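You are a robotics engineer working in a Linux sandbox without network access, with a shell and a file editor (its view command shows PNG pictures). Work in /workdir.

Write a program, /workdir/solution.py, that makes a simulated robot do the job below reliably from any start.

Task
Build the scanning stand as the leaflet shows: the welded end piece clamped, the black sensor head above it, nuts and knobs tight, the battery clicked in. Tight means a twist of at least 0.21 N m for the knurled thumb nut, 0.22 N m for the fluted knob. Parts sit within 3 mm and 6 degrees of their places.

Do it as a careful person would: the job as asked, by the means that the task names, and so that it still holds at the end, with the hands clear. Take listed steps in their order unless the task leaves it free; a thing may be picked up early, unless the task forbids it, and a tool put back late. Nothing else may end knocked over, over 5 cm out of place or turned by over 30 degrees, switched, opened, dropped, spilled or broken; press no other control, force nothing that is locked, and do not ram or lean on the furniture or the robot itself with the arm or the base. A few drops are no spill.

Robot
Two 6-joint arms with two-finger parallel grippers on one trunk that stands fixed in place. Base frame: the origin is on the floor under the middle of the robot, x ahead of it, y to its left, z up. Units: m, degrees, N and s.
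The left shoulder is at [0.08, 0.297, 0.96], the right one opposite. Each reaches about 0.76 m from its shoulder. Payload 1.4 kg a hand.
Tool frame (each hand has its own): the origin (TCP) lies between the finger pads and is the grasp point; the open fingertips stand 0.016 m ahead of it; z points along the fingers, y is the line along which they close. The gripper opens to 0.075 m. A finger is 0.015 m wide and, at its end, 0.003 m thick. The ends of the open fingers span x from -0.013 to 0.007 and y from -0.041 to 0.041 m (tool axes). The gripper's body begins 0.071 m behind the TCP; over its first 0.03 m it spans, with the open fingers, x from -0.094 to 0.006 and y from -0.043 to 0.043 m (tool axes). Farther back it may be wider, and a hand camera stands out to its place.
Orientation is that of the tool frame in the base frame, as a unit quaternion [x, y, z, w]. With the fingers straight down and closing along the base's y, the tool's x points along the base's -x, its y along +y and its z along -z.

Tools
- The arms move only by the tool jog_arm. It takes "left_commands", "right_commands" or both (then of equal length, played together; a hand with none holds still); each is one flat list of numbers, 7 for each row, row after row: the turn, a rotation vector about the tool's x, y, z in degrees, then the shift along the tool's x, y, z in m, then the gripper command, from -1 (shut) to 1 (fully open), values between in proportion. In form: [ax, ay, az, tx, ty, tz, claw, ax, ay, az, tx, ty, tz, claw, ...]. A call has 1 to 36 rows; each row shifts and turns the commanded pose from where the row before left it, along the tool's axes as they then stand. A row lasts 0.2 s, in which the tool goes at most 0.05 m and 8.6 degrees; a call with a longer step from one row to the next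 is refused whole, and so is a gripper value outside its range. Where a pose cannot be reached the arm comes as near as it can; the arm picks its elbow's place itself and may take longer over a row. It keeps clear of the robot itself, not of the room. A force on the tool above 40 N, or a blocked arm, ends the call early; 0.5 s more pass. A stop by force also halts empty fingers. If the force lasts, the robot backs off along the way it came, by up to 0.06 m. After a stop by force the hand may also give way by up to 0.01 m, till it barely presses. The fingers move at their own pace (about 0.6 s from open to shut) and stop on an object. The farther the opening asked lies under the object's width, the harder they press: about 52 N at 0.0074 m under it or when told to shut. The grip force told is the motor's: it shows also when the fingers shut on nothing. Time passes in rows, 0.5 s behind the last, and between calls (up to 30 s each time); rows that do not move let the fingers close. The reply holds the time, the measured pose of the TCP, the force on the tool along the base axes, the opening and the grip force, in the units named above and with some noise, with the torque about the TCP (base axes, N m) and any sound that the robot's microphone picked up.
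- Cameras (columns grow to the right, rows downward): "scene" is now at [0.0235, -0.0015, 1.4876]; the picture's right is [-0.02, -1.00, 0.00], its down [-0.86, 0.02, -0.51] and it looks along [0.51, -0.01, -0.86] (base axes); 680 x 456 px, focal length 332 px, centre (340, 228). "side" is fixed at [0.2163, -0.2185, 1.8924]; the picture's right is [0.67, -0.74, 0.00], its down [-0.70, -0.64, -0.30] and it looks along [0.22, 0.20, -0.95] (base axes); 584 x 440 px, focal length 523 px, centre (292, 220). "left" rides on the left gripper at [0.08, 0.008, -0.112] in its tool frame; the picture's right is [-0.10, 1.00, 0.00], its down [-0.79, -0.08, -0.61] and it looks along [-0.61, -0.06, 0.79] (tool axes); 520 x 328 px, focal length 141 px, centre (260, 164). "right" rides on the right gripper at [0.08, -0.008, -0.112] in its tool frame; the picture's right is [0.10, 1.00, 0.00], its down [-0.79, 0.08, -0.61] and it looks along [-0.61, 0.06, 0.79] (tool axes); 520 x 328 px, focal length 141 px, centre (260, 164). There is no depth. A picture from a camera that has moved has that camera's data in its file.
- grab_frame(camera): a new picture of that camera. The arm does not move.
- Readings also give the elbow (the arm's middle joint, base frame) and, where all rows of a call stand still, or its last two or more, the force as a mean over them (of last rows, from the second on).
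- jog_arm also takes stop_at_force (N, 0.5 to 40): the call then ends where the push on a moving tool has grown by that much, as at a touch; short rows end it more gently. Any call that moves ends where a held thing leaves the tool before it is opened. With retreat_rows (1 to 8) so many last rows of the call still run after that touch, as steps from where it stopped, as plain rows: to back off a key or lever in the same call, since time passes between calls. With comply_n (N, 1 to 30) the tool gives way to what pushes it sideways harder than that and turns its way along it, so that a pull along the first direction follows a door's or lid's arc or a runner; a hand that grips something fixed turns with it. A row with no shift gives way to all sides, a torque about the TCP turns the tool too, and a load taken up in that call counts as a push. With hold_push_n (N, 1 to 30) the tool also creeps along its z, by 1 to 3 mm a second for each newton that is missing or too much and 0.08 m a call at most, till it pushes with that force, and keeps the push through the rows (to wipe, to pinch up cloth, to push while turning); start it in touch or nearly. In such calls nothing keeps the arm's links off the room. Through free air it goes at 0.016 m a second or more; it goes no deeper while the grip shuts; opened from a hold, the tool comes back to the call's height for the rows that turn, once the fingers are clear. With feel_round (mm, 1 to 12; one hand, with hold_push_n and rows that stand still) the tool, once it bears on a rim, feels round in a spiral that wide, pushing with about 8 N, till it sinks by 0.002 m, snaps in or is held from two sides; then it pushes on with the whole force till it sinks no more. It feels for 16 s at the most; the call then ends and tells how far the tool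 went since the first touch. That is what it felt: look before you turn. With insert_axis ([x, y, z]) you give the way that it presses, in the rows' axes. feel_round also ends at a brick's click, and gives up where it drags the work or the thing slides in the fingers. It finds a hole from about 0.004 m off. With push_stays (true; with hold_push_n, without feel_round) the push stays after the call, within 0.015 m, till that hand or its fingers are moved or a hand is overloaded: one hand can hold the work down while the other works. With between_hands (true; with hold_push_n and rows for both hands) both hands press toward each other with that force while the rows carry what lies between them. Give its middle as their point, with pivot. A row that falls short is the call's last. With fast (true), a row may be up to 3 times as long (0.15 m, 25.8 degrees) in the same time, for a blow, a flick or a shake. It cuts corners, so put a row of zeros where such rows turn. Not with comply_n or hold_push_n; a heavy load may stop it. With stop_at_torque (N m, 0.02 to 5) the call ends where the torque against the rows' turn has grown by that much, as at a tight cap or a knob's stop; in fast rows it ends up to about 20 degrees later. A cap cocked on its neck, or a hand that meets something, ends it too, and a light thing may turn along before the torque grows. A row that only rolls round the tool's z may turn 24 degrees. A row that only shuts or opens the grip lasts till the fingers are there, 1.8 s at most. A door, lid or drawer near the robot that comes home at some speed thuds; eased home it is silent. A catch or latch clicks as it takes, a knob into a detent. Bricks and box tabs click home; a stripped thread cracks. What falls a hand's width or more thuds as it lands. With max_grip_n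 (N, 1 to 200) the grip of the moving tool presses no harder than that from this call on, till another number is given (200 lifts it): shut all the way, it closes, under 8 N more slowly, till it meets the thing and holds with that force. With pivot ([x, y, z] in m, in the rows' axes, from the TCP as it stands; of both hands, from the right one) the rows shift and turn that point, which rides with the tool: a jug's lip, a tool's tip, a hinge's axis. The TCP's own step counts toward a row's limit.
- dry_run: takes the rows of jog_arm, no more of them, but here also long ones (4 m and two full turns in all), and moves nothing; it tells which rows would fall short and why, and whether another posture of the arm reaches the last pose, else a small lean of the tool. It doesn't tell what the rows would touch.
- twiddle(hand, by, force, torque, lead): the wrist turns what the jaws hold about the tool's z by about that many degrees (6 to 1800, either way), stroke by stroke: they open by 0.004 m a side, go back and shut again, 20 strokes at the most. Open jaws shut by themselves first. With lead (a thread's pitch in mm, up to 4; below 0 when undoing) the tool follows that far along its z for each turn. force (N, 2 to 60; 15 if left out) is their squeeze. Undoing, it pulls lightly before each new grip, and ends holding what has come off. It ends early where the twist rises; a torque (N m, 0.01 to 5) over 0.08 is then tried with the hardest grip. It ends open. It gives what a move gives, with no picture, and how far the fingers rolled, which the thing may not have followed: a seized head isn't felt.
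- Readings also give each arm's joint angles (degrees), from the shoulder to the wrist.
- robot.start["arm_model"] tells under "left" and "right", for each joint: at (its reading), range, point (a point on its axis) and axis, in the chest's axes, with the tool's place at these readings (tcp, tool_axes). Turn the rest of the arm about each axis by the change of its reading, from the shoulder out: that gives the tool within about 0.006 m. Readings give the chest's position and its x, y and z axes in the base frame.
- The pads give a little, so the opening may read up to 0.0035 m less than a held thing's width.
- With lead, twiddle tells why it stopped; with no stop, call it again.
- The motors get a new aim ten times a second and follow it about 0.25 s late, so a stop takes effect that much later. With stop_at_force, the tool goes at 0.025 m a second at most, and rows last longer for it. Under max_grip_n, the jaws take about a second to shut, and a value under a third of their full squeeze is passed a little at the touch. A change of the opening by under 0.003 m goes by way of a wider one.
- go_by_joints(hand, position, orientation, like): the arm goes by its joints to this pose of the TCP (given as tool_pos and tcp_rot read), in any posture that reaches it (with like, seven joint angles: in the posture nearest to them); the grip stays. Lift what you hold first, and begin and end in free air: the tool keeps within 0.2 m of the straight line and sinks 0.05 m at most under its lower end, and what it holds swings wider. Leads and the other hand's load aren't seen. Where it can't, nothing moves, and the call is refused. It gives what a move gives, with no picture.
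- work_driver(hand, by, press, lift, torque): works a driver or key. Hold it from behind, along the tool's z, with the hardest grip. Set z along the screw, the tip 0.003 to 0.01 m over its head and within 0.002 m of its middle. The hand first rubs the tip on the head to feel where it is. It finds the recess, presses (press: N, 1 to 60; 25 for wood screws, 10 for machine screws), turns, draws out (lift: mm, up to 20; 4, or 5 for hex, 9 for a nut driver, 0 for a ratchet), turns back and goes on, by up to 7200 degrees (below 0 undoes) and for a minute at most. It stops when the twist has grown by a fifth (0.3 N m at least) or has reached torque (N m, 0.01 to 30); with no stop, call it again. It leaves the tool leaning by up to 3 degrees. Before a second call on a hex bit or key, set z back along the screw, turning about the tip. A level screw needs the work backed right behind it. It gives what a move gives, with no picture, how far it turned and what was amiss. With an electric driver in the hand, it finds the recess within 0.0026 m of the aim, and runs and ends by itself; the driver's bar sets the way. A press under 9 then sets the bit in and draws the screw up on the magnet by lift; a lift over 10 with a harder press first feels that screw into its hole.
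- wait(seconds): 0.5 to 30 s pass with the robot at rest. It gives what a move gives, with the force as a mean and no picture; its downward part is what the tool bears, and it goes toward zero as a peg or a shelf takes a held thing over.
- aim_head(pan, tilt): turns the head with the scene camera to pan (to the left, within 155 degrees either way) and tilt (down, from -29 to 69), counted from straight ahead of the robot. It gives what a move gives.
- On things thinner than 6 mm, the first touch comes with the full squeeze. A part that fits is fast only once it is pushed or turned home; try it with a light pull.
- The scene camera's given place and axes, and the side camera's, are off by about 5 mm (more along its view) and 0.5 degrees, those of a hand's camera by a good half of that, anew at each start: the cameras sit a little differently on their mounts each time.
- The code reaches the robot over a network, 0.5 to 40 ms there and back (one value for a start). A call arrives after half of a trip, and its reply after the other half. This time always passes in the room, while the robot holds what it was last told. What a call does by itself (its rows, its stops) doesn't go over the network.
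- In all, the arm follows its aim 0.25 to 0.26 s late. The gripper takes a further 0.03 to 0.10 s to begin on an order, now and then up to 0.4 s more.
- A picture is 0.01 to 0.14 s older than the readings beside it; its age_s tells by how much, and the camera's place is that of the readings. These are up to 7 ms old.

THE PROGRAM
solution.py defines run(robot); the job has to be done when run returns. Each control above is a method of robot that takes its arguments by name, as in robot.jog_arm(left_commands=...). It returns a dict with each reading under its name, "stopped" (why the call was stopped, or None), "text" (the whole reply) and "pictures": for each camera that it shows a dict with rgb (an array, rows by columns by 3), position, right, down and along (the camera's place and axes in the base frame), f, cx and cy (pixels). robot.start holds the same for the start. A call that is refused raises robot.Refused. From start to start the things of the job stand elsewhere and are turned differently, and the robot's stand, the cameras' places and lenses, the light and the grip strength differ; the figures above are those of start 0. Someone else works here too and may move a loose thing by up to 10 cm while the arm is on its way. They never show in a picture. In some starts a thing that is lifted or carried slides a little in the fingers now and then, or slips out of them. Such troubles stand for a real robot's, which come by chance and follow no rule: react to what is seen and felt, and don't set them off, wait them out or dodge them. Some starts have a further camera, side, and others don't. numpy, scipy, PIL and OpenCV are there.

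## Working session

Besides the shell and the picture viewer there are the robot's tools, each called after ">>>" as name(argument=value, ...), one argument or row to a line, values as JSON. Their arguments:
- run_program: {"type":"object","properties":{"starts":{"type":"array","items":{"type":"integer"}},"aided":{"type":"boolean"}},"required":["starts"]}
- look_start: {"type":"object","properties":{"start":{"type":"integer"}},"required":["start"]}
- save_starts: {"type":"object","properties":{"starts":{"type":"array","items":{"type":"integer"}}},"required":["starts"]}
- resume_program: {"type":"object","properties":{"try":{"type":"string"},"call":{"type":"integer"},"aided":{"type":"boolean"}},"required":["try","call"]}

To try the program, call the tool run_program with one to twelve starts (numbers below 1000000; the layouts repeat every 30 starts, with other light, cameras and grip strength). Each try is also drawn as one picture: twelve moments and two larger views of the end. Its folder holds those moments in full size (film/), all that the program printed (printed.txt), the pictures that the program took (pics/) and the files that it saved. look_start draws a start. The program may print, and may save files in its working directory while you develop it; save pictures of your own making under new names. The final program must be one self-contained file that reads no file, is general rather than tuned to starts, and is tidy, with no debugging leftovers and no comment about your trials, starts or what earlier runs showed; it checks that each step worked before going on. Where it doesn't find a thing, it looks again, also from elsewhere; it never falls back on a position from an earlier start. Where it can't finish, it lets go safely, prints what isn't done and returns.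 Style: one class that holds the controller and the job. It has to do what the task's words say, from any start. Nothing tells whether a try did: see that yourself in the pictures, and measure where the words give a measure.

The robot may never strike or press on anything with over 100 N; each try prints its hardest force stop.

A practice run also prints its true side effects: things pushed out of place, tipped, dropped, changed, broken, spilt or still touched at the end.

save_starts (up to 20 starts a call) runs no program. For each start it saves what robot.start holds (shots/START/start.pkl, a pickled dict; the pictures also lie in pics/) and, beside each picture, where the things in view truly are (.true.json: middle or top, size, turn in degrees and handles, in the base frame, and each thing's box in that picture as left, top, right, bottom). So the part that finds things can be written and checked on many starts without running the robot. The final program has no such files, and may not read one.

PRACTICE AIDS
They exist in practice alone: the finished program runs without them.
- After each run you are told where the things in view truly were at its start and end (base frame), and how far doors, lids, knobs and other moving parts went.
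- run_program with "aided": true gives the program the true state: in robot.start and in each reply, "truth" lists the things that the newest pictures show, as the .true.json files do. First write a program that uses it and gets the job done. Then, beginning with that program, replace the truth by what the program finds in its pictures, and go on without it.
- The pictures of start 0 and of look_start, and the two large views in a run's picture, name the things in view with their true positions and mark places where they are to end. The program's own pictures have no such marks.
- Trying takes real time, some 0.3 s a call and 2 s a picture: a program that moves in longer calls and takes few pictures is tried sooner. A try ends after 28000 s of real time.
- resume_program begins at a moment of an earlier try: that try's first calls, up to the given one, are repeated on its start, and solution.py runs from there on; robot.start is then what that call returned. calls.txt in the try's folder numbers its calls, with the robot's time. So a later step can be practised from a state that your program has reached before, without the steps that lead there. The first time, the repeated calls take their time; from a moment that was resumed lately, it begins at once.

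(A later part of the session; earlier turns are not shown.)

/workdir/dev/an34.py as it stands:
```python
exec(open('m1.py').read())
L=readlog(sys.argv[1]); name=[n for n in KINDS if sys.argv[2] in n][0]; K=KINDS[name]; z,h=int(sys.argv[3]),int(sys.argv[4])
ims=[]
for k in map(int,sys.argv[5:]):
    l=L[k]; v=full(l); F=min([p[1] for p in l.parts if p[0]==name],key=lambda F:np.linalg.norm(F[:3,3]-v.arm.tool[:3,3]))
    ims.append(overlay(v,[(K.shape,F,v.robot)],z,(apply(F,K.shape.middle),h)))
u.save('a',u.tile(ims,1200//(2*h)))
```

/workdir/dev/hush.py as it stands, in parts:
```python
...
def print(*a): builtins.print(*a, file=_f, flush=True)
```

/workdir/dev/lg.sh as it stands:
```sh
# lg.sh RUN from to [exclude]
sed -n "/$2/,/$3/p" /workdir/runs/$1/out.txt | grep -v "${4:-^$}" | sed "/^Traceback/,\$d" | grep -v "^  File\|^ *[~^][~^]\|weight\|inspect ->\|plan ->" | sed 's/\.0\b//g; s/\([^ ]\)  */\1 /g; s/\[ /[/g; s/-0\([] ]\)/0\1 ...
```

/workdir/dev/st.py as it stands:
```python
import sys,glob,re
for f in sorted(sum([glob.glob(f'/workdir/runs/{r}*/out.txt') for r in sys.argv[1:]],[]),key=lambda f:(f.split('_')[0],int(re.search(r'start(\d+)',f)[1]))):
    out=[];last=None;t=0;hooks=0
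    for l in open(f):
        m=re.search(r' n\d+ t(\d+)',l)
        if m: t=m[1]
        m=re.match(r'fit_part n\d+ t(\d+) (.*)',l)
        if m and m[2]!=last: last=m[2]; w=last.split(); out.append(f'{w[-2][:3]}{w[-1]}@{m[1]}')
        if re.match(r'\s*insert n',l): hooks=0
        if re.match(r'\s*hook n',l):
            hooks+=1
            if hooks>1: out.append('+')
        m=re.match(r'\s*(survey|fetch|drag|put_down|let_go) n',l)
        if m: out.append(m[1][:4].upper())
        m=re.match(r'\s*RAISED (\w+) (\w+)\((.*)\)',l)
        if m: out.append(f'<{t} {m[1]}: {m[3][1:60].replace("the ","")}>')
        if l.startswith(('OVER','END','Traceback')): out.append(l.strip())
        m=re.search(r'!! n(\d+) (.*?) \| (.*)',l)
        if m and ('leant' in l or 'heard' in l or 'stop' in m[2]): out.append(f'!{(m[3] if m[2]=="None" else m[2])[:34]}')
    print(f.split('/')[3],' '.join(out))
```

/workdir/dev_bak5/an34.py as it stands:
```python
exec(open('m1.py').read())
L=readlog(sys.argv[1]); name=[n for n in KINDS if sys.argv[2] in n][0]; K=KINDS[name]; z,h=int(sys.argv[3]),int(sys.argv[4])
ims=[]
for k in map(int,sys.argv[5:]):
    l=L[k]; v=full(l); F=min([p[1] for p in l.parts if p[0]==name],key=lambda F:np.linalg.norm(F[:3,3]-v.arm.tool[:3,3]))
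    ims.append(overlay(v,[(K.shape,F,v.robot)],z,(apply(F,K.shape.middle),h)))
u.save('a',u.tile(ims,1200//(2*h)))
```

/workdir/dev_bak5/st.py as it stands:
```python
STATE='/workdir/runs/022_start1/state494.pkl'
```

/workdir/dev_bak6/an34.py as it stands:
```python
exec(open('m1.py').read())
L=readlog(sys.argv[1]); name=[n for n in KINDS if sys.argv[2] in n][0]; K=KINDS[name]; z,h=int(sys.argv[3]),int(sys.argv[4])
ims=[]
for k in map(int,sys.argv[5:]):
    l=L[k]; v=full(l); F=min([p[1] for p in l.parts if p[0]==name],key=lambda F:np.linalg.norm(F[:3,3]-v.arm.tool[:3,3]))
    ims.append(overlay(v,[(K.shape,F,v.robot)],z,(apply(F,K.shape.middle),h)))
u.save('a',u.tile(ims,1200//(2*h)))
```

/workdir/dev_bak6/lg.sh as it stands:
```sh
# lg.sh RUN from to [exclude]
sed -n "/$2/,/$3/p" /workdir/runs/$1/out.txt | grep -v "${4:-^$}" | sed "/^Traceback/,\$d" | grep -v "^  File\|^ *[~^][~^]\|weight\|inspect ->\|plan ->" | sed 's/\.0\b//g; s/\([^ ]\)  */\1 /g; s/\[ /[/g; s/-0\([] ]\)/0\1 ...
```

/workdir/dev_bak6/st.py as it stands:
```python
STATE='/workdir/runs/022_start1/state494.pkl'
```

>>> run_program(
  starts=[1,9,12,15,8,13,28,19,10,24],
  aided=true,
)

```text
start 1: the program ran to its end; ended at 1139 s after 727 calls; force stops 0; side effects: none; picture: runs/030_start1/film.png
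truly, at the start (base frame, m): rest button middle [0.265, 0.123, 0.754], turned -148.0 degrees; rest button middle [0.358, 0.453, 0.754], turned 86.0 degrees; rest button middle [0.462, 0.491, 0.754], turned -93.0 degrees; locating pin middle [0.399, 0.476, 0.761], turned 137.0 degrees; locating pin middle [0.324, 0.186, 0.761], turned 11.0 degrees; reference target middle [0.518, 0.325, 0.768], turned -163.0 degrees; reference target middle [0.52, 0.227, 0.768], turned 118.0 degrees; welded end piece middle [0.366, -0.265, 0.761], turned 62.0 degrees; strap clamp middle [0.277, 0.414, 0.746], turned 101.0 degrees; strap clamp middle [0.492, 0.395, 0.754], turned 77.0 degrees; square post middle [0.595, 0.35, 0.83], turned -90.0 degrees; square post middle [0.595, 0.286, 0.83], turned -90.0 degrees; sensor bridge middle [0.326, 0.0, 0.762], turned -90.0 degrees; black sensor head middle [0.505, -0.295, 0.78], turned 130.0 degrees; knurled thumb nut middle [0.284, 0.212, 0.748], turned 173.0 degrees; knurled thumb nut middle [0.428, 0.412, 0.748], turned -81.0 degrees
truly, at the end (base frame, m): rest button middle [0.265, 0.123, 0.754], turned -148.0 degrees; rest button middle [0.358, 0.453, 0.754], turned 86.0 degrees; rest button middle [0.462, 0.491, 0.754], turned -93.0 degrees; locating pin middle [0.399, 0.476, 0.761], turned 137.0 degrees; locating pin middle [0.324, 0.186, 0.761], turned 11.0 degrees; reference target middle [0.518, 0.325, 0.768], turned -163.0 degrees; reference target middle [0.52, 0.227, 0.768], turned 118.0 degrees; welded end piece middle [0.366, -0.265, 0.761], turned 62.0 degrees; strap clamp middle [0.277, 0.414, 0.746], turned 101.0 degrees; strap clamp middle [0.492, 0.395, 0.754], turned 77.0 degrees; square post middle [0.482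, 0.148, 0.848], turned -91.0 degrees; square post middle [0.482, -0.148, 0.848], turned 179.0 degrees; sensor bridge middle [0.482, 0.0, 0.922], turned -90.0 degrees; black sensor head middle [0.482, 0.0, 0.94], turned -90.0 degrees; knurled thumb nut middle [0.284, 0.212, 0.748], turned 173.0 degrees; knurled thumb nut middle [0.428, 0.412, 0.748], turned -81.0 degrees

start 9: the program ran to its end; ended at 1106 s after 647 calls; force stops 0; side effects: none; picture: runs/030_start9/film.png
truly, at the start (base frame, m): rest button middle [0.319, 0.471, 0.754], turned 7.0 degrees; rest button middle [0.502, 0.262, 0.754], turned -151.0 degrees; rest button middle [0.579, 0.23, 0.754], turned 176.0 degrees; locating pin middle [0.542, 0.431, 0.761], turned -114.0 degrees; locating pin middle [0.49, 0.196, 0.761], turned -163.0 degrees; reference target middle [0.531, 0.512, 0.768], turned 40.0 degrees; reference target middle [0.655, 0.144, 0.768], turned 24.0 degrees; welded end piece middle [0.388, -0.374, 0.761], turned -24.0 degrees; strap clamp middle [0.488, 0.355, 0.754], turned -150.0 degrees; strap clamp middle [0.567, 0.375, 0.754], turned -90.0 degrees; square post middle [0.645, 0.35, 0.83], turned -90.0 degrees; square post middle [0.645, 0.286, 0.83], turned -90.0 degrees; sensor bridge middle [0.376, 0.0, 0.762], turned -90.0 degrees; black sensor head middle [0.488, -0.217, 0.78], turned 60.0 degrees; knurled thumb nut middle [0.328, 0.241, 0.748], turned 153.0 degrees; knurled thumb nut middle [0.568, 0.29, 0.748], turned 24.0 degrees
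truly, at the end (base frame, m): rest button middle [0.319, 0.471, 0.754], turned 7.0 degrees; rest button middle [0.502, 0.262, 0.754], turned -151.0 degrees; rest button middle [0.579, 0.23, 0.754], turned 176.0 degrees; locating pin middle [0.542, 0.431, 0.761], turned -114.0 degrees; locating pin middle [0.49, 0.196, 0.761], turned -163.0 degrees; reference target middle [0.531, 0.512, 0.768], turned 40.0 degrees; reference target middle [0.655, 0.144, 0.768], turned 24.0 degrees; welded end piece middle [0.388, -0.374, 0.761], turned -24.0 degrees; strap clamp middle [0.488, 0.355, 0.754], turned -150.0 degrees; strap clamp middle [0.567, 0.375, 0.754], turned -90.0 degrees; square post middle [0.532, 0.148, 0.849], turned -91.0 degrees; square post middle [0.532, -0.148, 0.848], turned -91.0 degrees; sensor bridge middle [0.532, 0.0, 0.922], turned -90.0 degrees; black sensor head middle [0.532, 0.0, 0.94], turned 90.0 degrees; knurled thumb nut middle [0.328, 0.241, 0.748], turned 153.0 degrees; knurled thumb nut middle [0.568, 0.29, 0.748], turned 24.0 degrees
Mishap: the fluted knob does not sit in its place.
Mishap: the fluted knob is not where it was.

start 12: the program ran to its end; ended at 1118 s after 603 calls; force stops 0; side effects: none; picture: runs/030_start12/film.png
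truly, at the start (base frame, m): rest button middle [0.473, 0.548, 0.754], turned -180.0 degrees; rest button middle [0.443, 0.3, 0.754], turned -76.0 degrees; rest button middle [0.537, 0.376, 0.754], turned -133.0 degrees; locating pin middle [0.586, 0.516, 0.761], turned -57.0 degrees; locating pin middle [0.598, 0.328, 0.761], turned -148.0 degrees; reference target middle [0.362, 0.58, 0.768], turned -38.0 degrees; reference target middle [0.361, 0.199, 0.763], turned 133.0 degrees; welded end piece middle [0.336, -0.284, 0.761], turned -19.0 degrees; strap clamp middle [0.288, 0.353, 0.746], turned -159.0 degrees; strap clamp middle [0.517, 0.32, 0.746], turned -62.0 degrees; square post middle [0.595, 0.45, 0.83], turned -90.0 degrees; square post middle [0.595, 0.386, 0.83], turned -90.0 degrees; sensor bridge middle [0.326, 0.1, 0.762], turned -90.0 degrees; black sensor head middle [0.584, -0.266, 0.78], turned 107.0 degrees; knurled thumb nut middle [0.273, 0.439, 0.748], turned -108.0 degrees; knurled thumb nut middle [0.611, 0.231, 0.748], turned 33.0 degrees
truly, at the end (base frame, m): rest button middle [0.473, 0.548, 0.754], turned -180.0 degrees; rest button middle [0.537, 0.376, 0.754], turned -133.0 degrees; locating pin middle [0.586, 0.516, 0.761], turned -57.0 degrees; locating pin middle [0.598, 0.328, 0.761], turned -148.0 degrees; reference target middle [0.362, 0.58, 0.768], turned -38.0 degrees; reference target middle [0.365, 0.18, 0.75], turned 178.0 degrees; welded end piece middle [0.336, -0.284, 0.761], turned -19.0 degrees; strap clamp middle [0.288, 0.353, 0.746], turned -159.0 degrees; strap clamp middle [0.517, 0.32, 0.746], turned -62.0 degrees; square post middle [0.482, 0.248, 0.848], turned -91.0 degrees; square post middle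 [0.482, -0.048, 0.848], turned -92.0 degrees; sensor bridge middle [0.482, 0.099, 0.922], turned 90.0 degrees; black sensor head middle [0.481, 0.1, 0.94], turned -91.0 degrees; knurled thumb nut middle [0.273, 0.439, 0.748], turned -108.0 degrees; knurled thumb nut middle [0.611, 0.231, 0.748], turned 33.0 degrees; fluted knob middle [0.482, -0.048, 0.933], turned -140.0 degrees

start 15: the program ran to its end; ended at 1102 s after 652 calls; force stops 0; side effects: none; picture: runs/030_start15/film.png
truly, at the start (base frame, m): rest button middle [0.326, 0.326, 0.754], turned 126.0 degrees; rest button middle [0.558, 0.325, 0.754], turned 104.0 degrees; rest button middle [0.385, 0.254, 0.754], turned -154.0 degrees; locating pin middle [0.594, 0.321, 0.761], turned 87.0 degrees; locating pin middle [0.507, 0.308, 0.761], turned -53.0 degrees; reference target middle [0.364, 0.492, 0.768], turned 17.0 degrees; reference target middle [0.489, 0.259, 0.768], turned -21.0 degrees; welded end piece middle [0.394, -0.247, 0.761], turned -178.0 degrees; strap clamp middle [0.465, 0.378, 0.756], turned -29.0 degrees; strap clamp middle [0.555, 0.388, 0.753], turned -96.0 degrees; square post middle [0.645, 0.4, 0.83], turned -90.0 degrees; square post middle [0.645, 0.336, 0.83], turned -90.0 degrees; sensor bridge middle [0.376, 0.05, 0.762], turned -90.0 degrees; black sensor head middle [0.442, -0.397, 0.78], turned -24.0 degrees; knurled thumb nut middle [0.542, 0.537, 0.748], turned 25.0 degrees; knurled thumb nut middle [0.79, 0.339, 0.748], turned 29.0 degrees
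truly, at the end (base frame, m): rest button middle [0.326, 0.326, 0.754], turned 126.0 degrees; rest button middle [0.558, 0.325, 0.754], turned 104.0 degrees; rest button middle [0.385, 0.254, 0.754], turned -154.0 degrees; locating pin middle [0.594, 0.321, 0.761], turned 87.0 degrees; locating pin middle [0.507, 0.308, 0.761], turned -53.0 degrees; reference target middle [0.364, 0.492, 0.768], turned 17.0 degrees; reference target middle [0.489, 0.259, 0.768], turned -21.0 degrees; welded end piece middle [0.394, -0.247, 0.761], turned -178.0 degrees; strap clamp middle [0.465, 0.378, 0.756], turned -29.0 degrees; strap clamp middle [0.555, 0.388, 0.753], turned -96.0 degrees; square post middle [0.531, 0.197, 0.849], turned -91.0 degrees; square post middle [0.532, -0.098, 0.849], turned -91.0 degrees; sensor bridge middle [0.531, 0.05, 0.922], turned -90.0 degrees; black sensor head middle [0.531, 0.049, 0.941], turned 90.0 degrees; knurled thumb nut middle [0.542, 0.537, 0.748], turned 25.0 degrees; knurled thumb nut middle [0.79, 0.339, 0.748], turned 29.0 degrees

start 8: the program ran to its end; ended at 1194 s after 697 calls; force stops 0; side effects: none; picture: runs/030_start8/film.png
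truly, at the start (base frame, m): rest button middle [0.283, 0.386, 0.754], turned 64.0 degrees; rest button middle [0.59, 0.077, 0.754], turned 139.0 degrees; rest button middle [0.445, 0.415, 0.754], turned -12.0 degrees; locating pin middle [0.279, 0.195, 0.761], turned -37.0 degrees; locating pin middle [0.642, 0.325, 0.761], turned 5.0 degrees; reference target middle [0.559, 0.171, 0.768], turned -69.0 degrees; reference target middle [0.444, 0.263, 0.768], turned 103.0 degrees; welded end piece middle [0.388, -0.538, 0.761], turned -9.0 degrees; strap clamp middle [0.536, 0.424, 0.746], turned -100.0 degrees; strap clamp middle [0.478, 0.191, 0.746], turned 55.0 degrees; square post middle [0.595, 0.3, 0.83], turned -90.0 degrees; square post middle [0.595, 0.236, 0.83], turned -90.0 degrees; sensor bridge middle [0.326, -0.05, 0.762], turned -90.0 degrees; black sensor head middle [0.374, -0.279, 0.78], turned -66.0 degrees; knurled thumb nut middle [0.292, 0.313, 0.748], turned -146.0 degrees; knurled thumb nut middle [0.541, 0.229, 0.748], turned -98.0 degrees
truly, at the end (base frame, m): rest button middle [0.455, -0.05, 0.762], turned 84.0 degrees; rest button middle [0.509, -0.1, 0.762], turned 96.0 degrees; rest button middle [0.509, 0.0, 0.762], turned 122.0 degrees; locating pin middle [0.455, -0.1, 0.768], turned 12.0 degrees; locating pin middle [0.455, 0.0, 0.768], turned 102.0 degrees; reference target middle [0.559, 0.171, 0.768], turned -69.0 degrees; reference target middle [0.444, 0.263, 0.768], turned 103.0 degrees; welded end piece middle [0.482, -0.05, 0.797], turned -90.0 degrees; strap clamp middle [0.482, 0.032, 0.775], turned 91.0 degrees; strap clamp middle [0.482, -0.13, 0.775], turned -90.0 degrees; square post middle [0.595, 0.3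, 0.83], turned -90.0 degrees; square post middle [0.595, 0.236, 0.83], turned -90.0 degrees; sensor bridge middle [0.326, -0.05, 0.762], turned -90.0 degrees; black sensor head middle [0.374, -0.279, 0.78], turned -66.0 degrees; knurled thumb nut middle [0.482, 0.034, 0.797], turned -114.0 degrees; knurled thumb nut middle [0.482, -0.134, 0.797], turned 179.0 degrees
Mishap: the rest button is not where it was.

start 13: the program ran to its end; ended at 1193 s after 787 calls; force stops 0; side effects: none; picture: runs/030_start13/film.png
truly, at the start (base frame, m): rest button middle [0.699, 0.354, 0.754], turned 19.0 degrees; rest button middle [0.423, 0.363, 0.754], turned 3.0 degrees; rest button middle [0.605, 0.13, 0.754], turned -42.0 degrees; locating pin middle [0.483, 0.305, 0.761], turned -10.0 degrees; locating pin middle [0.363, 0.47, 0.761], turned 48.0 degrees; reference target middle [0.484, 0.5, 0.768], turned 158.0 degrees; reference target middle [0.271, 0.198, 0.768], turned 159.0 degrees; welded end piece middle [0.372, -0.344, 0.761], turned 143.0 degrees; strap clamp middle [0.489, 0.365, 0.754], turned -140.0 degrees; strap clamp middle [0.525, 0.232, 0.746], turned 16.0 degrees; square post middle [0.595, 0.35, 0.83], turned -90.0 degrees; square post middle [0.595, 0.286, 0.83], turned -90.0 degrees; sensor bridge middle [0.326, 0.0, 0.762], turned -90.0 degrees; black sensor head middle [0.668, -0.489, 0.78], turned -175.0 degrees; knurled thumb nut middle [0.276, 0.283, 0.748], turned -5.0 degrees; knurled thumb nut middle [0.453, 0.222, 0.748], turned -151.0 degrees
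truly, at the end (base frame, m): rest button middle [0.455, 0.0, 0.762], turned -55.0 degrees; rest button middle [0.509, 0.05, 0.762], turned -131.0 degrees; rest button middle [0.509, -0.05, 0.762], turned -57.0 degrees; locating pin middle [0.455, -0.05, 0.768], turned 113.0 degrees; locating pin middle [0.455, 0.05, 0.768], turned -42.0 degrees; reference target middle [0.484, 0.5, 0.768], turned 158.0 degrees; reference target middle [0.271, 0.198, 0.768], turned 159.0 degrees; welded end piece middle [0.482, 0.0, 0.797], turned -90.0 degrees; strap clamp middle [0.482, 0.081, 0.776], turned 90.0 degrees; strap clamp middle [0.482, -0.081, 0.776], turned -90.0 degrees; square post middle [0.368, 0.157, 0.771], turned -90.0 degrees; square post middle [0.595, 0.286, 0.83], turned -90.0 degrees; sensor bridge middle [0.327, 0.0, 0.762], turned -89.0 degrees; black sensor head middle [0.668, -0.489, 0.78], turned -175.0 degrees; knurled thumb nut middle [0.276, 0.283, 0.748], turned -5.0 degrees; knurled thumb nut middle [0.453, 0.222, 0.748], turned -151.0 degrees
Mishap: the rest button slipped out of the fingers.
Mishap: the square post cannot be set down here.
Mishap: no hand can look there.

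start 28: the program ran to its end; ended at 1125 s after 652 calls; force stops 0; side effects: none; picture: runs/030_start28/film.png
truly, at the start (base frame, m): rest button middle [0.475, 0.233, 0.754], turned -54.0 degrees; rest button middle [0.587, 0.419, 0.754], turned 77.0 degrees; rest button middle [0.57, 0.212, 0.754], turned -57.0 degrees; locating pin middle [0.28, 0.293, 0.761], turned -24.0 degrees; locating pin middle [0.3, 0.513, 0.761], turned -46.0 degrees; reference target middle [0.641, 0.206, 0.768], turned 71.0 degrees; reference target middle [0.349, 0.485, 0.768], turned 86.0 degrees; welded end piece middle [0.702, -0.312, 0.761], turned 72.0 degrees; strap clamp middle [0.42, 0.339, 0.755], turned -55.0 degrees; strap clamp middle [0.529, 0.329, 0.746], turned 72.0 degrees; square post middle [0.595, 0.35, 0.83], turned -90.0 degrees; square post middle [0.595, 0.286, 0.83], turned -90.0 degrees; sensor bridge middle [0.326, 0.0, 0.762], turned -90.0 degrees; black sensor head middle [0.45, -0.369, 0.78], turned 151.0 degrees; knurled thumb nut middle [0.426, 0.215, 0.748], turned -8.0 degrees; knurled thumb nut middle [0.639, 0.132, 0.748], turned -25.0 degrees
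truly, at the end (base frame, m): rest button middle [0.509, 0.05, 0.762], turned 79.0 degrees; rest button middle [0.455, 0.0, 0.762], turned 174.0 degrees; rest button middle [0.509, -0.05, 0.762], turned -99.0 degrees; locating pin middle [0.455, 0.05, 0.768], turned 133.0 degrees; reference target middle [0.641, 0.206, 0.768], turned 71.0 degrees; reference target middle [0.349, 0.485, 0.768], turned 86.0 degrees; welded end piece middle [0.482, 0.0, 0.797], turned -90.0 degrees; strap clamp middle [0.483, 0.081, 0.775], turned 93.0 degrees; strap clamp middle [0.483, -0.081, 0.775], turned -91.0 degrees; square post middle [0.595, 0.35, 0.83], turned -90.0 degrees; square post middle [0.595, 0.286, 0.83], turned -90.0 degrees; sensor bridge middle [0.326, 0.0, 0.762], turned -90.0 degrees; black sensor head middle [0.45, -0.369, 0.78], turned 151.0 degrees; knurled thumb nut middle [0.482, 0.084, 0.797], turned -169.0 degrees; knurled thumb nut middle [0.482, -0.084, 0.797], turned -98.0 degrees; fluted knob middle [0.449, -0.261, 0.751], turned 57.0 degrees

start 19: the program ran to its end; ended at 1238 s after 582 calls; force stops 0; side effects: none; picture: runs/030_start19/film.png
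truly, at the start (base frame, m): rest button middle [0.46, 0.141, 0.754], turned 173.0 degrees; rest button middle [0.369, 0.028, 0.75], turned 70.0 degrees; rest button middle [0.585, 0.115, 0.754], turned 55.0 degrees; locating pin middle [0.645, 0.148, 0.761], turned -25.0 degrees; locating pin middle [0.484, 0.337, 0.761], turned -82.0 degrees; reference target middle [0.31, 0.335, 0.768], turned 109.0 degrees; reference target middle [0.284, 0.218, 0.768], turned -19.0 degrees; welded end piece middle [0.354, -0.434, 0.761], turned -141.0 degrees; strap clamp middle [0.463, 0.275, 0.754], turned -90.0 degrees; strap clamp middle [0.517, 0.275, 0.754], turned -90.0 degrees; square post middle [0.595, 0.25, 0.83], turned -90.0 degrees; square post middle [0.595, 0.186, 0.83], turned -90.0 degrees; sensor bridge middle [0.326, -0.1, 0.762], turned -90.0 degrees; black sensor head middle [0.492, -0.298, 0.78], turned -147.0 degrees; knurled thumb nut middle [0.442, 0.396, 0.748], turned -108.0 degrees; knurled thumb nut middle [0.736, 0.184, 0.748], turned -103.0 degrees
truly, at the end (base frame, m): rest button middle [0.455, -0.1, 0.762], turned -169.0 degrees; rest button middle [0.509, -0.15, 0.762], turned -173.0 degrees; rest button middle [0.509, -0.05, 0.762], turned 13.0 degrees; locating pin middle [0.455, -0.15, 0.768], turned 118.0 degrees; locating pin middle [0.484, 0.337, 0.761], turned -82.0 degrees; reference target middle [0.31, 0.335, 0.768], turned 109.0 degrees; reference target middle [0.284, 0.218, 0.768], turned -19.0 degrees; welded end piece middle [0.354, -0.434, 0.761], turned -141.0 degrees; strap clamp middle [0.463, 0.275, 0.754], turned -90.0 degrees; strap clamp middle [0.517, 0.275, 0.754], turned -90.0 degrees; square post middle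 [0.595, 0.25, 0.83], turned -90.0 degrees; square post middle [0.597, 0.394, 0.826], turned -67.0 degrees; sensor bridge middle [0.416, -0.564, 0.748], turned -135.0 degrees; black sensor head middle [0.486, -0.356, 0.78], turned 179.0 degrees; knurled thumb nut middle [0.442, 0.396, 0.748], turned -108.0 degrees; knurled thumb nut middle [0.736, 0.184, 0.748], turned -103.0 degrees
Mishap: the rest button is not where it was.
Mishap: the rest button has been moved.
Mishap: the left arm does not reach so far.
Mishap: the left arm does not reach so far.
Mishap: the locating pin is not where it was.
Mishap: the locating pin is not where it was.

start 10: the program ran to its end; ended at 1108 s after 645 calls; force stops 0; side effects: none; picture: runs/030_start10/film.png
truly, at the start (base frame, m): rest button middle [0.285, 0.239, 0.754], turned -23.0 degrees; rest button middle [0.635, 0.147, 0.754], turned 103.0 degrees; rest button middle [0.487, 0.283, 0.754], turned -93.0 degrees; locating pin middle [0.447, 0.194, 0.748], turned 90.0 degrees; locating pin middle [0.591, 0.157, 0.761], turned 49.0 degrees; reference target middle [0.469, 0.233, 0.768], turned 6.0 degrees; reference target middle [0.614, 0.005, 0.768], turned -68.0 degrees; welded end piece middle [0.33, -0.349, 0.761], turned -179.0 degrees; strap clamp middle [0.395, 0.45, 0.746], turned -23.0 degrees; strap clamp middle [0.529, 0.203, 0.746], turned -18.0 degrees; square post middle [0.595, 0.3, 0.83], turned -90.0 degrees; square post middle [0.595, 0.236, 0.83], turned -90.0 degrees; sensor bridge middle [0.326, -0.05, 0.762], turned -90.0 degrees; black sensor head middle [0.424, -0.243, 0.78], turned -179.0 degrees; knurled thumb nut middle [0.396, 0.393, 0.748], turned -72.0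 degrees; knurled thumb nut middle [0.649, 0.264, 0.748], turned -141.0 degrees
truly, at the end (base frame, m): rest button middle [0.455, -0.05, 0.762], turned -103.0 degrees; rest button middle [0.509, -0.1, 0.762], turned 74.0 degrees; rest button middle [0.509, 0.0, 0.762], turned -65.0 degrees; locating pin middle [0.408, 0.032, 0.77], turned 156.0 degrees; locating pin middle [0.455, -0.1, 0.768], turned 10.0 degrees; reference target middle [0.469, 0.233, 0.768], turned 6.0 degrees; reference target middle [0.614, 0.005, 0.768], turned -68.0 degrees; welded end piece middle [0.33, -0.349, 0.761], turned -179.0 degrees; strap clamp middle [0.395, 0.45, 0.746], turned -23.0 degrees; strap clamp middle [0.529, 0.203, 0.746], turned -18.0 degrees; square post middle [0.595, 0.3, 0.83], turned -90.0 degrees; square post middle [0.595, 0.236, 0.83], turned -90.0 degrees; sensor bridge middle [0.326, -0.05, 0.762], turned -90.0 degrees; black sensor head middle [0.424, -0.243, 0.78], turned -179.0 degrees; knurled thumb nut middle [0.396, 0.393, 0.748], turned -72.0 degrees; knurled thumb nut middle [0.649, 0.264, 0.748], turned -141.0 degrees
Mishap: the left arm does not reach so far.
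Mishap: the rest button is not where it was.
Mishap: no hand can look there.
Mishap: the locating pin slipped out of the fingers.
Mishap: a locating pin is nowhere to be seen.
Mishap: a locating pin is nowhere to be seen.

start 24: the program ran to its end; ended at 1141 s after 645 calls; force stops 0; side effects: none; picture: runs/030_start24/film.png
truly, at the start (base frame, m): rest button middle [0.525, 0.501, 0.754], turned -119.0 degrees; rest button middle [0.762, 0.227, 0.754], turned 98.0 degrees; rest button middle [0.519, 0.292, 0.754], turned -66.0 degrees; locating pin middle [0.665, 0.392, 0.761], turned 15.0 degrees; locating pin middle [0.66, 0.264, 0.761], turned 142.0 degrees; reference target middle [0.482, 0.205, 0.75], turned -140.0 degrees; reference target middle [0.39, 0.451, 0.768], turned 12.0 degrees; welded end piece middle [0.45, -0.493, 0.761], turned 86.0 degrees; strap clamp middle [0.462, 0.248, 0.746], turned -122.0 degrees; strap clamp middle [0.532, 0.199, 0.746], turned 59.0 degrees; square post middle [0.595, 0.35, 0.83], turned -90.0 degrees; square post middle [0.595, 0.286, 0.83], turned -90.0 degrees; sensor bridge middle [0.326, 0.0, 0.762], turned -90.0 degrees; black sensor head middle [0.427, -0.231, 0.78], turned 152.0 degrees; knurled thumb nut middle [0.284, 0.457, 0.748], turned -68.0 degrees; knurled thumb nut middle [0.604, 0.404, 0.748], turned 48.0 degrees
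truly, at the end (base frame, m): rest button middle [0.509, 0.05, 0.762], turned 77.0 degrees; rest button middle [0.509, -0.05, 0.762], turned 162.0 degrees; locating pin middle [0.455, 0.05, 0.768], turned 11.0 degrees; locating pin middle [0.455, -0.05, 0.768], turned 33.0 degrees; reference target middle [0.482, 0.205, 0.75], turned -140.0 degrees; reference target middle [0.39, 0.451, 0.768], turned 12.0 degrees; welded end piece middle [0.482, 0.0, 0.797], turned -90.0 degrees; strap clamp middle [0.481, 0.081, 0.776], turned 90.0 degrees; strap clamp middle [0.481, -0.081, 0.776], turned -90.0 degrees; square post middle [0.595, 0.35, 0.83], turned -90.0 degrees; square post middle [0.429, 0.539, 0.826], turned -89.0 degrees; sensor bridge middle [0.326, 0.0, 0.762], turned -90.0 degrees; black sensor head middle [0.427, -0.231, 0.78], turned 152.0 degrees; knurled thumb nut middle [0.284, 0.457, 0.748], turned -68.0 degrees; knurled thumb nut middle [0.604, 0.404, 0.748], turned 48.0 degrees; fluted knob middle [0.541, -0.237, 0.751], turned 92.0 degrees
Mishap: the rest button is not where it was.
```

```bash
cd /workdir/dev && python3 st.py 030
```

```text
030_start1 pos0@125 pos1@178 bri0@234 kno0@297 kno1@556 hea0@857 bat0@919 + + + + + !heard: snap END 1139.0
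030_start8 SURV but0@152 but1@205 <205 inspect: rest button is not where it was'> SURV but2@340 pin0@388 pin1@444 pie0@514 cla0@570 + cla1@683 nut0@738 nut1@970 OVER 1194.0
030_start9 pos0@124 SURV pos1@182 bri0@239 kno0@314 + kno1@608 !heard: thud <653 confirm: fluted knob does not sit in its place'> <675 inspect: fluted knob is not where it was'> SURV !stopped in row 21 (left hand): the !stopped (left hand): the held thin !stopped in row 21 (left hand): the hea0@1048 OVER 1105.9
030_start10 SURV but0@151 but1@204 but2@248 <273 fit_part: left arm does not reach so far'> PUT_ + <339 inspect: rest button is not where it was'> SURV <436 confirm: no hand can look there'> pin0@501 pin1@555 !stopped in row 8 (right hand): the <643 fit_part: locating pin slipped out of fingers'> SURV <668 inspect: locating pin is not where it was'> <668 survey: a locating pin is nowhere to be seen'> SURV <900 inspect: locating pin is not where it was'> <900 survey: a locating pin is nowhere to be seen'> OVER 1107.7
030_start12 pos0@120 pos1@179 bri0@257 kno0@324 FETC FETC kno1@740 hea0@1052 OVER 1118.0
030_start13 SURV <121 inspect: rest button is not where it was'> but0@167 but1@219 but2@277 <290 pick: rest button slipped out of fingers'> SURV FETC FETC <392 fetch: square post cannot be set down here'> PUT_ + + + + + <548 insert: square post does not go into its seat'> PUT_ <566 put_down: left arm does not reach so far'> PUT_ <569 put_down: left arm does not reach so far'> LET_ !stopped in row 3 (left hand): the  FETC pin0@744 pin1@806 pie0@852 cla0@904 cla1@1000 <1185 confirm: no hand can look there'> OVER 1193.5
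030_start15 pos0@129 pos1@206 bri0@262 kno0@322 kno1@642 hea0@988 OVER 1101.9
030_start19 SURV FETC but0@222 FETC FETC <279 inspect: rest button is not where it was'> SURV FETC FETC <502 track: rest button has been moved'> SURV but1@656 but2@703 pin0@808 <826 pick: left arm does not reach so far'> <854 pick: left arm does not reach so far'> FETC DRAG <913 inspect: locating pin is not where it was'> FETC DRAG <981 inspect: locating pin is not where it was'> FETC FETC FETC OVER 1238.4
030_start24 SURV but0@195 but1@242 FETC FETC FETC DRAG <380 inspect: rest button is not where it was'> SURV FETC but2@530 pin0@578 SURV FETC pin1@768 + + pie0@887 cla0@945 cla1@1037 FETC OVER 1141.1
030_start28 but0@128 but1@177 + but2@255 pin0@315 pin1@361 pie0@408 cla0@499 cla1@592 nut0@648 !stopped in row 24 (right hand): th !stopped in row 23 (right hand): th nut1@893 OVER 1124.8
```

```bash
cd /workdir/dev && cat > sc.py <<'E'
import sys,glob,re
for f in sorted(sum([glob.glob(f'/workdir/runs/{r}*/out.txt') for r in sys.argv[1:]],[])):
    out=[]
    for l in open(f):
        m=re.match(r'\s*screw n\d+ t(\d+) (\w+)',l)
        if m: out.append(f'\n   {m[2][:4]}@{m[1]}')
        m=re.match(r'\s*height (\S+)',l)
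        if m: out.append(m[1])
        m=re.match(r'\s*twist (\S+)',l)
        if m: out.append(('' if out[-1][0] in 'T,' else 'T')+f',{float(m[1])*100:.0f}')
    if out: print(f.split('/')[3],' '.join(out).replace(' ,',','))
E
python3 sc.py 030 | cut -c1-420; grep "!!" ../runs/030_start28/out.txt | cut -c1-250
```

```text
030_start1 
   flut@354 7.9 7.3 6.6 6.2 5.5 5.0 4.5 4.0 3.7 3.1 2.4 1.9 1.5 0.8 0.4 T,4,6,11,11,7,7,7,12,24,34,56,68 
   flut@617 9.0 8.7 7.9 7.7 7.0 6.6 6.0 5.6 5.1 4.5 3.8 3.3 2.7 2.1 1.7 1.5 1.6 1.6 T,11,52,72
030_start12 
   flut@480 8.0 7.5 7.1 6.7 6.2 5.8 5.5 5.1 4.7 4.3 4.0 3.6 2.9 2.5 2.0 1.5 1.3 0.8 0.8 0.8 0.8 T,-0,53,70 
   flut@828 7.2 6.7 5.9 5.4 5.3 4.6 3.7 2.9 2.6 1.5 1.3 1.1 0.9 0.6 T,0,57,69
030_start15 
   flut@397 7.8 7.5 7.2 6.7 6.5 5.9 5.6 5.2 4.9 4.4 4.0 3.6 3.3 2.9 2.6 2.1 1.5 1.5 0.9 0.8 0.4 T,-8,51,70 
   flut@747 9.1 8.9 8.0 7.9 7.5 6.9 6.2 5.8 5.5 5.1 4.8 4.7 3.8 3.3 3.0 2.4 2.0 1.7 1.5 1.6 1.6 T,-13,45,58
030_start28 
   knur@687 7.3 6.5 5.7 4.9 4.2 3.4 2.8 2.3 1.5 1.2 0.6 -0.3 T,-14,39,50,59 
   knur@945 7.8 7.0 6.1 5.6 4.8 3.8 3.2 2.5 1.9 1.0 0.4 T,2,41,46,59
030_start8 
   knur@776 7.2 6.3 5.5 4.8 3.9 3.0 2.4 1.7 0.8 -0.1 T,3,5,1,3,1,7,5,4,7,1,7,2,9,20,21,20,34,52,55 
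   knur@1013 7.7 6.9 6.2 5.5 4.7 3.9 3.3 2.3 1.5 1.2 0.2 T,0,13,19,27,29,33,47,57
030_start9 
   flut@389 7.9 7.4 7.1 6.6 6.2 5.8 5.3 4.9 4.3 4.0 3.5 3.0 2.5 2.1 1.6 1.4 0.9 0.4 T,4,16,24,31,48,60 
   flut@783 9.0 8.4 8.1 7.8 7.3 7.0 6.4 6.1 5.8 5.2 4.7 4.3 3.7 3.2 2.5 2.1 1.9 1.5 1.6 1.6 T,14,50,58
    !! n514 stopped in row 24 (right hand): the held thing left the tool; the commanded pose is now the measured one | stopped in row 24 (right hand): the held thing left the tool; the commanded pose is now the measured one
    !! n526 stopped in row 23 (right hand): the held thing left the tool; the commanded pose is now the measured one | stopped in row 23 (right hand): the held thing left the tool; the commanded pose is now the measured one
```

```bash
cd /workdir/dev && W=150 sh lg.sh 030_start1 "fit_part.*battery" "END" "look#\|track ->" | awk 'NR<42 || /snap|sitting|release|END/' 
```

```text
fit_part n524 t919 battery 0
  inspect n524 t919 battery
    measured battery [137.4 -115.3 -1.1 -1.1 0.8 158.2] 2.7 
  plan n530 t930 battery target[-1.1 -0.5 234.5 0 0 89.8] seat 0
  pick n530 t930 battery right grip[0 -5.5 26.9 -106.7 106.7 34.7] -> [-1.1 -0.5 234.5 0 0 -90.2] seat 0 c0 q[40.7 38.8 -38.4 -28.8 -22.2 -35.3]
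  place n538 t940 gap 43.4 force [-1.6 -0.3 -3.7] hold err [-1.4 0 -2.6 0 -0.2 0]
  hold found 0.78/115 amt [-0.5 0.4 0.1 0.2 -0.1] > [139.2 -113.2 -220.7 -1 0.2 67.1] -3.7
  hold found 0.82/125 amt [-0.5 -0.5 0 0.7 -0.2] > [0.7 1.8 11.6 0.2 1.5 0.5] -3.5
  insert n542 t947 right [-1.1 -0.5 234.5 0 0 -90.2]
    hook n542 t947 right [-1.1 -0.5 240.5 0 0 -90.2]
      hold found 0.86/125 amt [0 -0.2 0 0.4 0] > [1.6 2.5 11.9 3.5 -3.2 -0.3] 1.9
      b [0 0 -2.5] > [-0.3 1.3 7.1 3.7 -3.8 -0.1] 5.3
      b [-0.3 -0.4 -2.5] > [-0.1 0.5 6 3.5 -3.7 -0.1] 2.1
      b [-0.6 -0.8 -2.5] > [-1.8 0.2 3.7 3.4 -3.5 0] -0.5
      b [-0.7 -1.3 -2.5] > [-1.4 -1.2 3.8 3.6 -3.7 -0.1] 4.6
      b [-1.4 -1.4 -2.5] > [-1.5 -1.6 3.3 3.6 -3.7 0] 2.5
      b [-1.8 -1.7 -2.5] > [-2 -1.5 3.4 3.6 -3.6 0] 3.9
      b [-2 -2.3 -2.5] > [-2.3 -1.7 3.3 3.6 -3.7 0] 1.1
      b [-2.3 -2.7 -2.5] > [-2.7 -1.9 3.3 3.6 -3.7 0.1] 3
      b [-2.5 -3.1 -2.5] > [-3.8 -2.1 2.9 3.7 -3.7 0.2] -0.2
      b [-2.4 -3.8 -2.5] > [-4.4 -2.8 3 3.5 -3.7 0.1] 0
      hook -> True
    sink n556 t961 right [-1.1 -0.5 234.5 0 0 -90.2]
      b [0 0 -3.5] > [-4.3 0.2 2.6 1.3 -0.7 0] -5.2
      b [0.7 0 -3.5] > [-2.8 -0.8 3.1 1.1 -0.6 -0.1] 0.3
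      b [1.4 0.3 -3.5] > [-2.3 -0.7 3.6 0.8 -0.6 0.2] -1.5
      b [1.7 1.2 -3.5] > [-1.4 0.1 4 1.1 -0.4 -1] -2.2
      b [2.4 -1.4 -3.5] > [0.1 -2.1 2.6 0.1 -1 1.2] 6
      b [-0.4 3 -3.5] > [-2.4 1.9 2.5 0.9 -0.2 1.7] 0.1
      b [1.7 -2.5 -3.5] > [-0.8 -2.3 3.1 0.5 -0.6 0.3] -0.7
      b [-0.1 3 -3.5] > [-2.4 2.5 2.7 1.3 0.1 0.4] 0.5
      b [1.6 -2.5 -3.5] > [-0.9 -2.2 2.5 0.1 0 -0.1] -2.2
      b [1.2 2.8 -3.5] > [-0.9 1.4 2.6 1.1 -0.3 -0.6] 0.5
      b [0.8 -2.9 -3.5] > [-1 -2.4 1.5 -0.4 -0.1 1.1] 5.1
    b [0 0 -2.5] > [-1.5 -0.5 1.8 0.2 -0.2 0.4] -0.2
    hold found 0.76/89 amt [0 0.1 -0.1 0 0.1] > [-1.1 -0.5 2.5 0.3 -0.3 0.4] -0.2
    snap n569 t974 right [-1.1 -0.5 234.5 0 0 -90.2]
      b [0 0 -8] > [-1.7 -0.7 2 0.4 -0.1 0.4] 7.9
      b [0 0 -12] > [-2.8 -0.9 0.4 0.4 0.3 0.4] 7.8
      b [0 0 -16] > [-4.1 -1.7 -0.6 0.2 0.5 0.6] 15.1
      b [0 0 -20] > [-4.8 -3 -2 -0.1 1 0.6] 12.2
      snap -> False
    snap n592 t997 right [-1.1 -0.5 234.5 0 0 -90.2]
      snap -> False
    snap n628 t1035 right [-1.1 -0.5 234.5 0 0 -90.2]
      snap -> False
    snap n663 t1071 right [-1.1 -0.5 234.5 0 0 -90.2]
      snap -> False
    snap n684 t1092 right [-1.1 -0.5 234.5 0 0 -90.2]
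      snap -> False
    snap n721 t1131 right [-1.1 -0.5 234.5 0 0 -90.2]
      !! n722 None | heard: snap
      snap -> True
  release n723 t1134 right
    sitting battery True score 1.00 found 0.94/117 [0.8 -0.3 -0.3 -0.2 -5.1 0] 
END 1139
```

```bash
cd /workdir/dev; W=120 sh lg.sh 030_start1 "snap n684" "END" "track ->" | awk 'NR>5 && (NR%3==0 || !/ b \[/) || NR>44' ; rm -f ../v/*; K=$(grep -o "look#[0-9]*" ../runs/030_start1/out.txt | tail -1 | cut -c6-); OMP_NUM_THREADS=1 python3 an34.py 030_start1 battery 4 200 $((K-11)) $((K-1)) $K
```

```text
      b [0 0 -24] > [-2.3 8.3 2.9 0.9 1.8 0.1] 17.2
      snap -> False
    hook n692 t1102 right [0.1 -2.1 240.5 0 0 -90.2]
      look#120 r [0.2 -0.3 -0.2 0 0 0]
      hold found 0.66/125 amt [-0.2 -0.5 -0.1 -0.2 -0.1] > [3.7 -0.3 9.9 3.7 -3.7 0.2] 1.8
      b [0 0 -2.5] > [3.1 1.3 7.2 3.5 -3.9 0] -1.8
      b [-1.1 -1 -2.5] > [3.5 -0.6 7.6 3.4 -3.8 -0.1] 3.5
      b [-2.2 -2.1 -2.5] > [2.2 -0.2 6.9 3.3 -3.7 0.2] 2.2
      b [-3.1 -3.3 -2.5] > [0.2 -1.7 6.6 3.2 -3.7 0.1] 4.1
      hook -> True
    sink n706 t1115 right [-1.1 -0.5 234.5 0 0 -90.2]
      b [0 0 -3.5] > [-4.7 -1 4.7 0.3 0.6 0.6] 2.1
      b [0.7 -0.1 -3.5] > [-4.6 -0.6 3.7 0.4 0 0.1] -0.4
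      b [2.7 0.5 -3.5] > [-3.1 -1 4 0.9 -0.1 -1.1] -3.1
      b [3 0.1 -3.5] > [-1.8 -0.9 4.3 0.9 -0.3 -1.5] -5.1
      b [2.8 1 -3.5] > [-1.9 0.5 4.2 1 -0.1 -0.7] -3.3
    look#121 r [-0.4 -0.2 0 0 0 0]
    hold found 0.90/88 amt [-0.7 -0.8 -0.1 -1.5 -0.1] > [-0.4 0.2 2.2 0.6 -7.6 -0.2] 2.2
    snap n721 t1131 right [-1.1 -0.5 234.5 0 0 -90.2]
      !! n722 None | heard: snap
      b [0 0 -8] > [-3.4 0.2 -0.4 0 0.1 0.3] 2.3
      snap -> True
  release n723 t1134 right
    b [0 0 0] > [-4 0.7 0.7 0.1 0.1 0.2] 3
  confirm n726 t1139 right battery
    look#122 r [1.1 0.1 1 0 0.1 0]
    sitting battery True score 1.00 found 0.94/117 [0.8 -0.3 -0.3 -0.2 -5.1 0] 
END 1139
```

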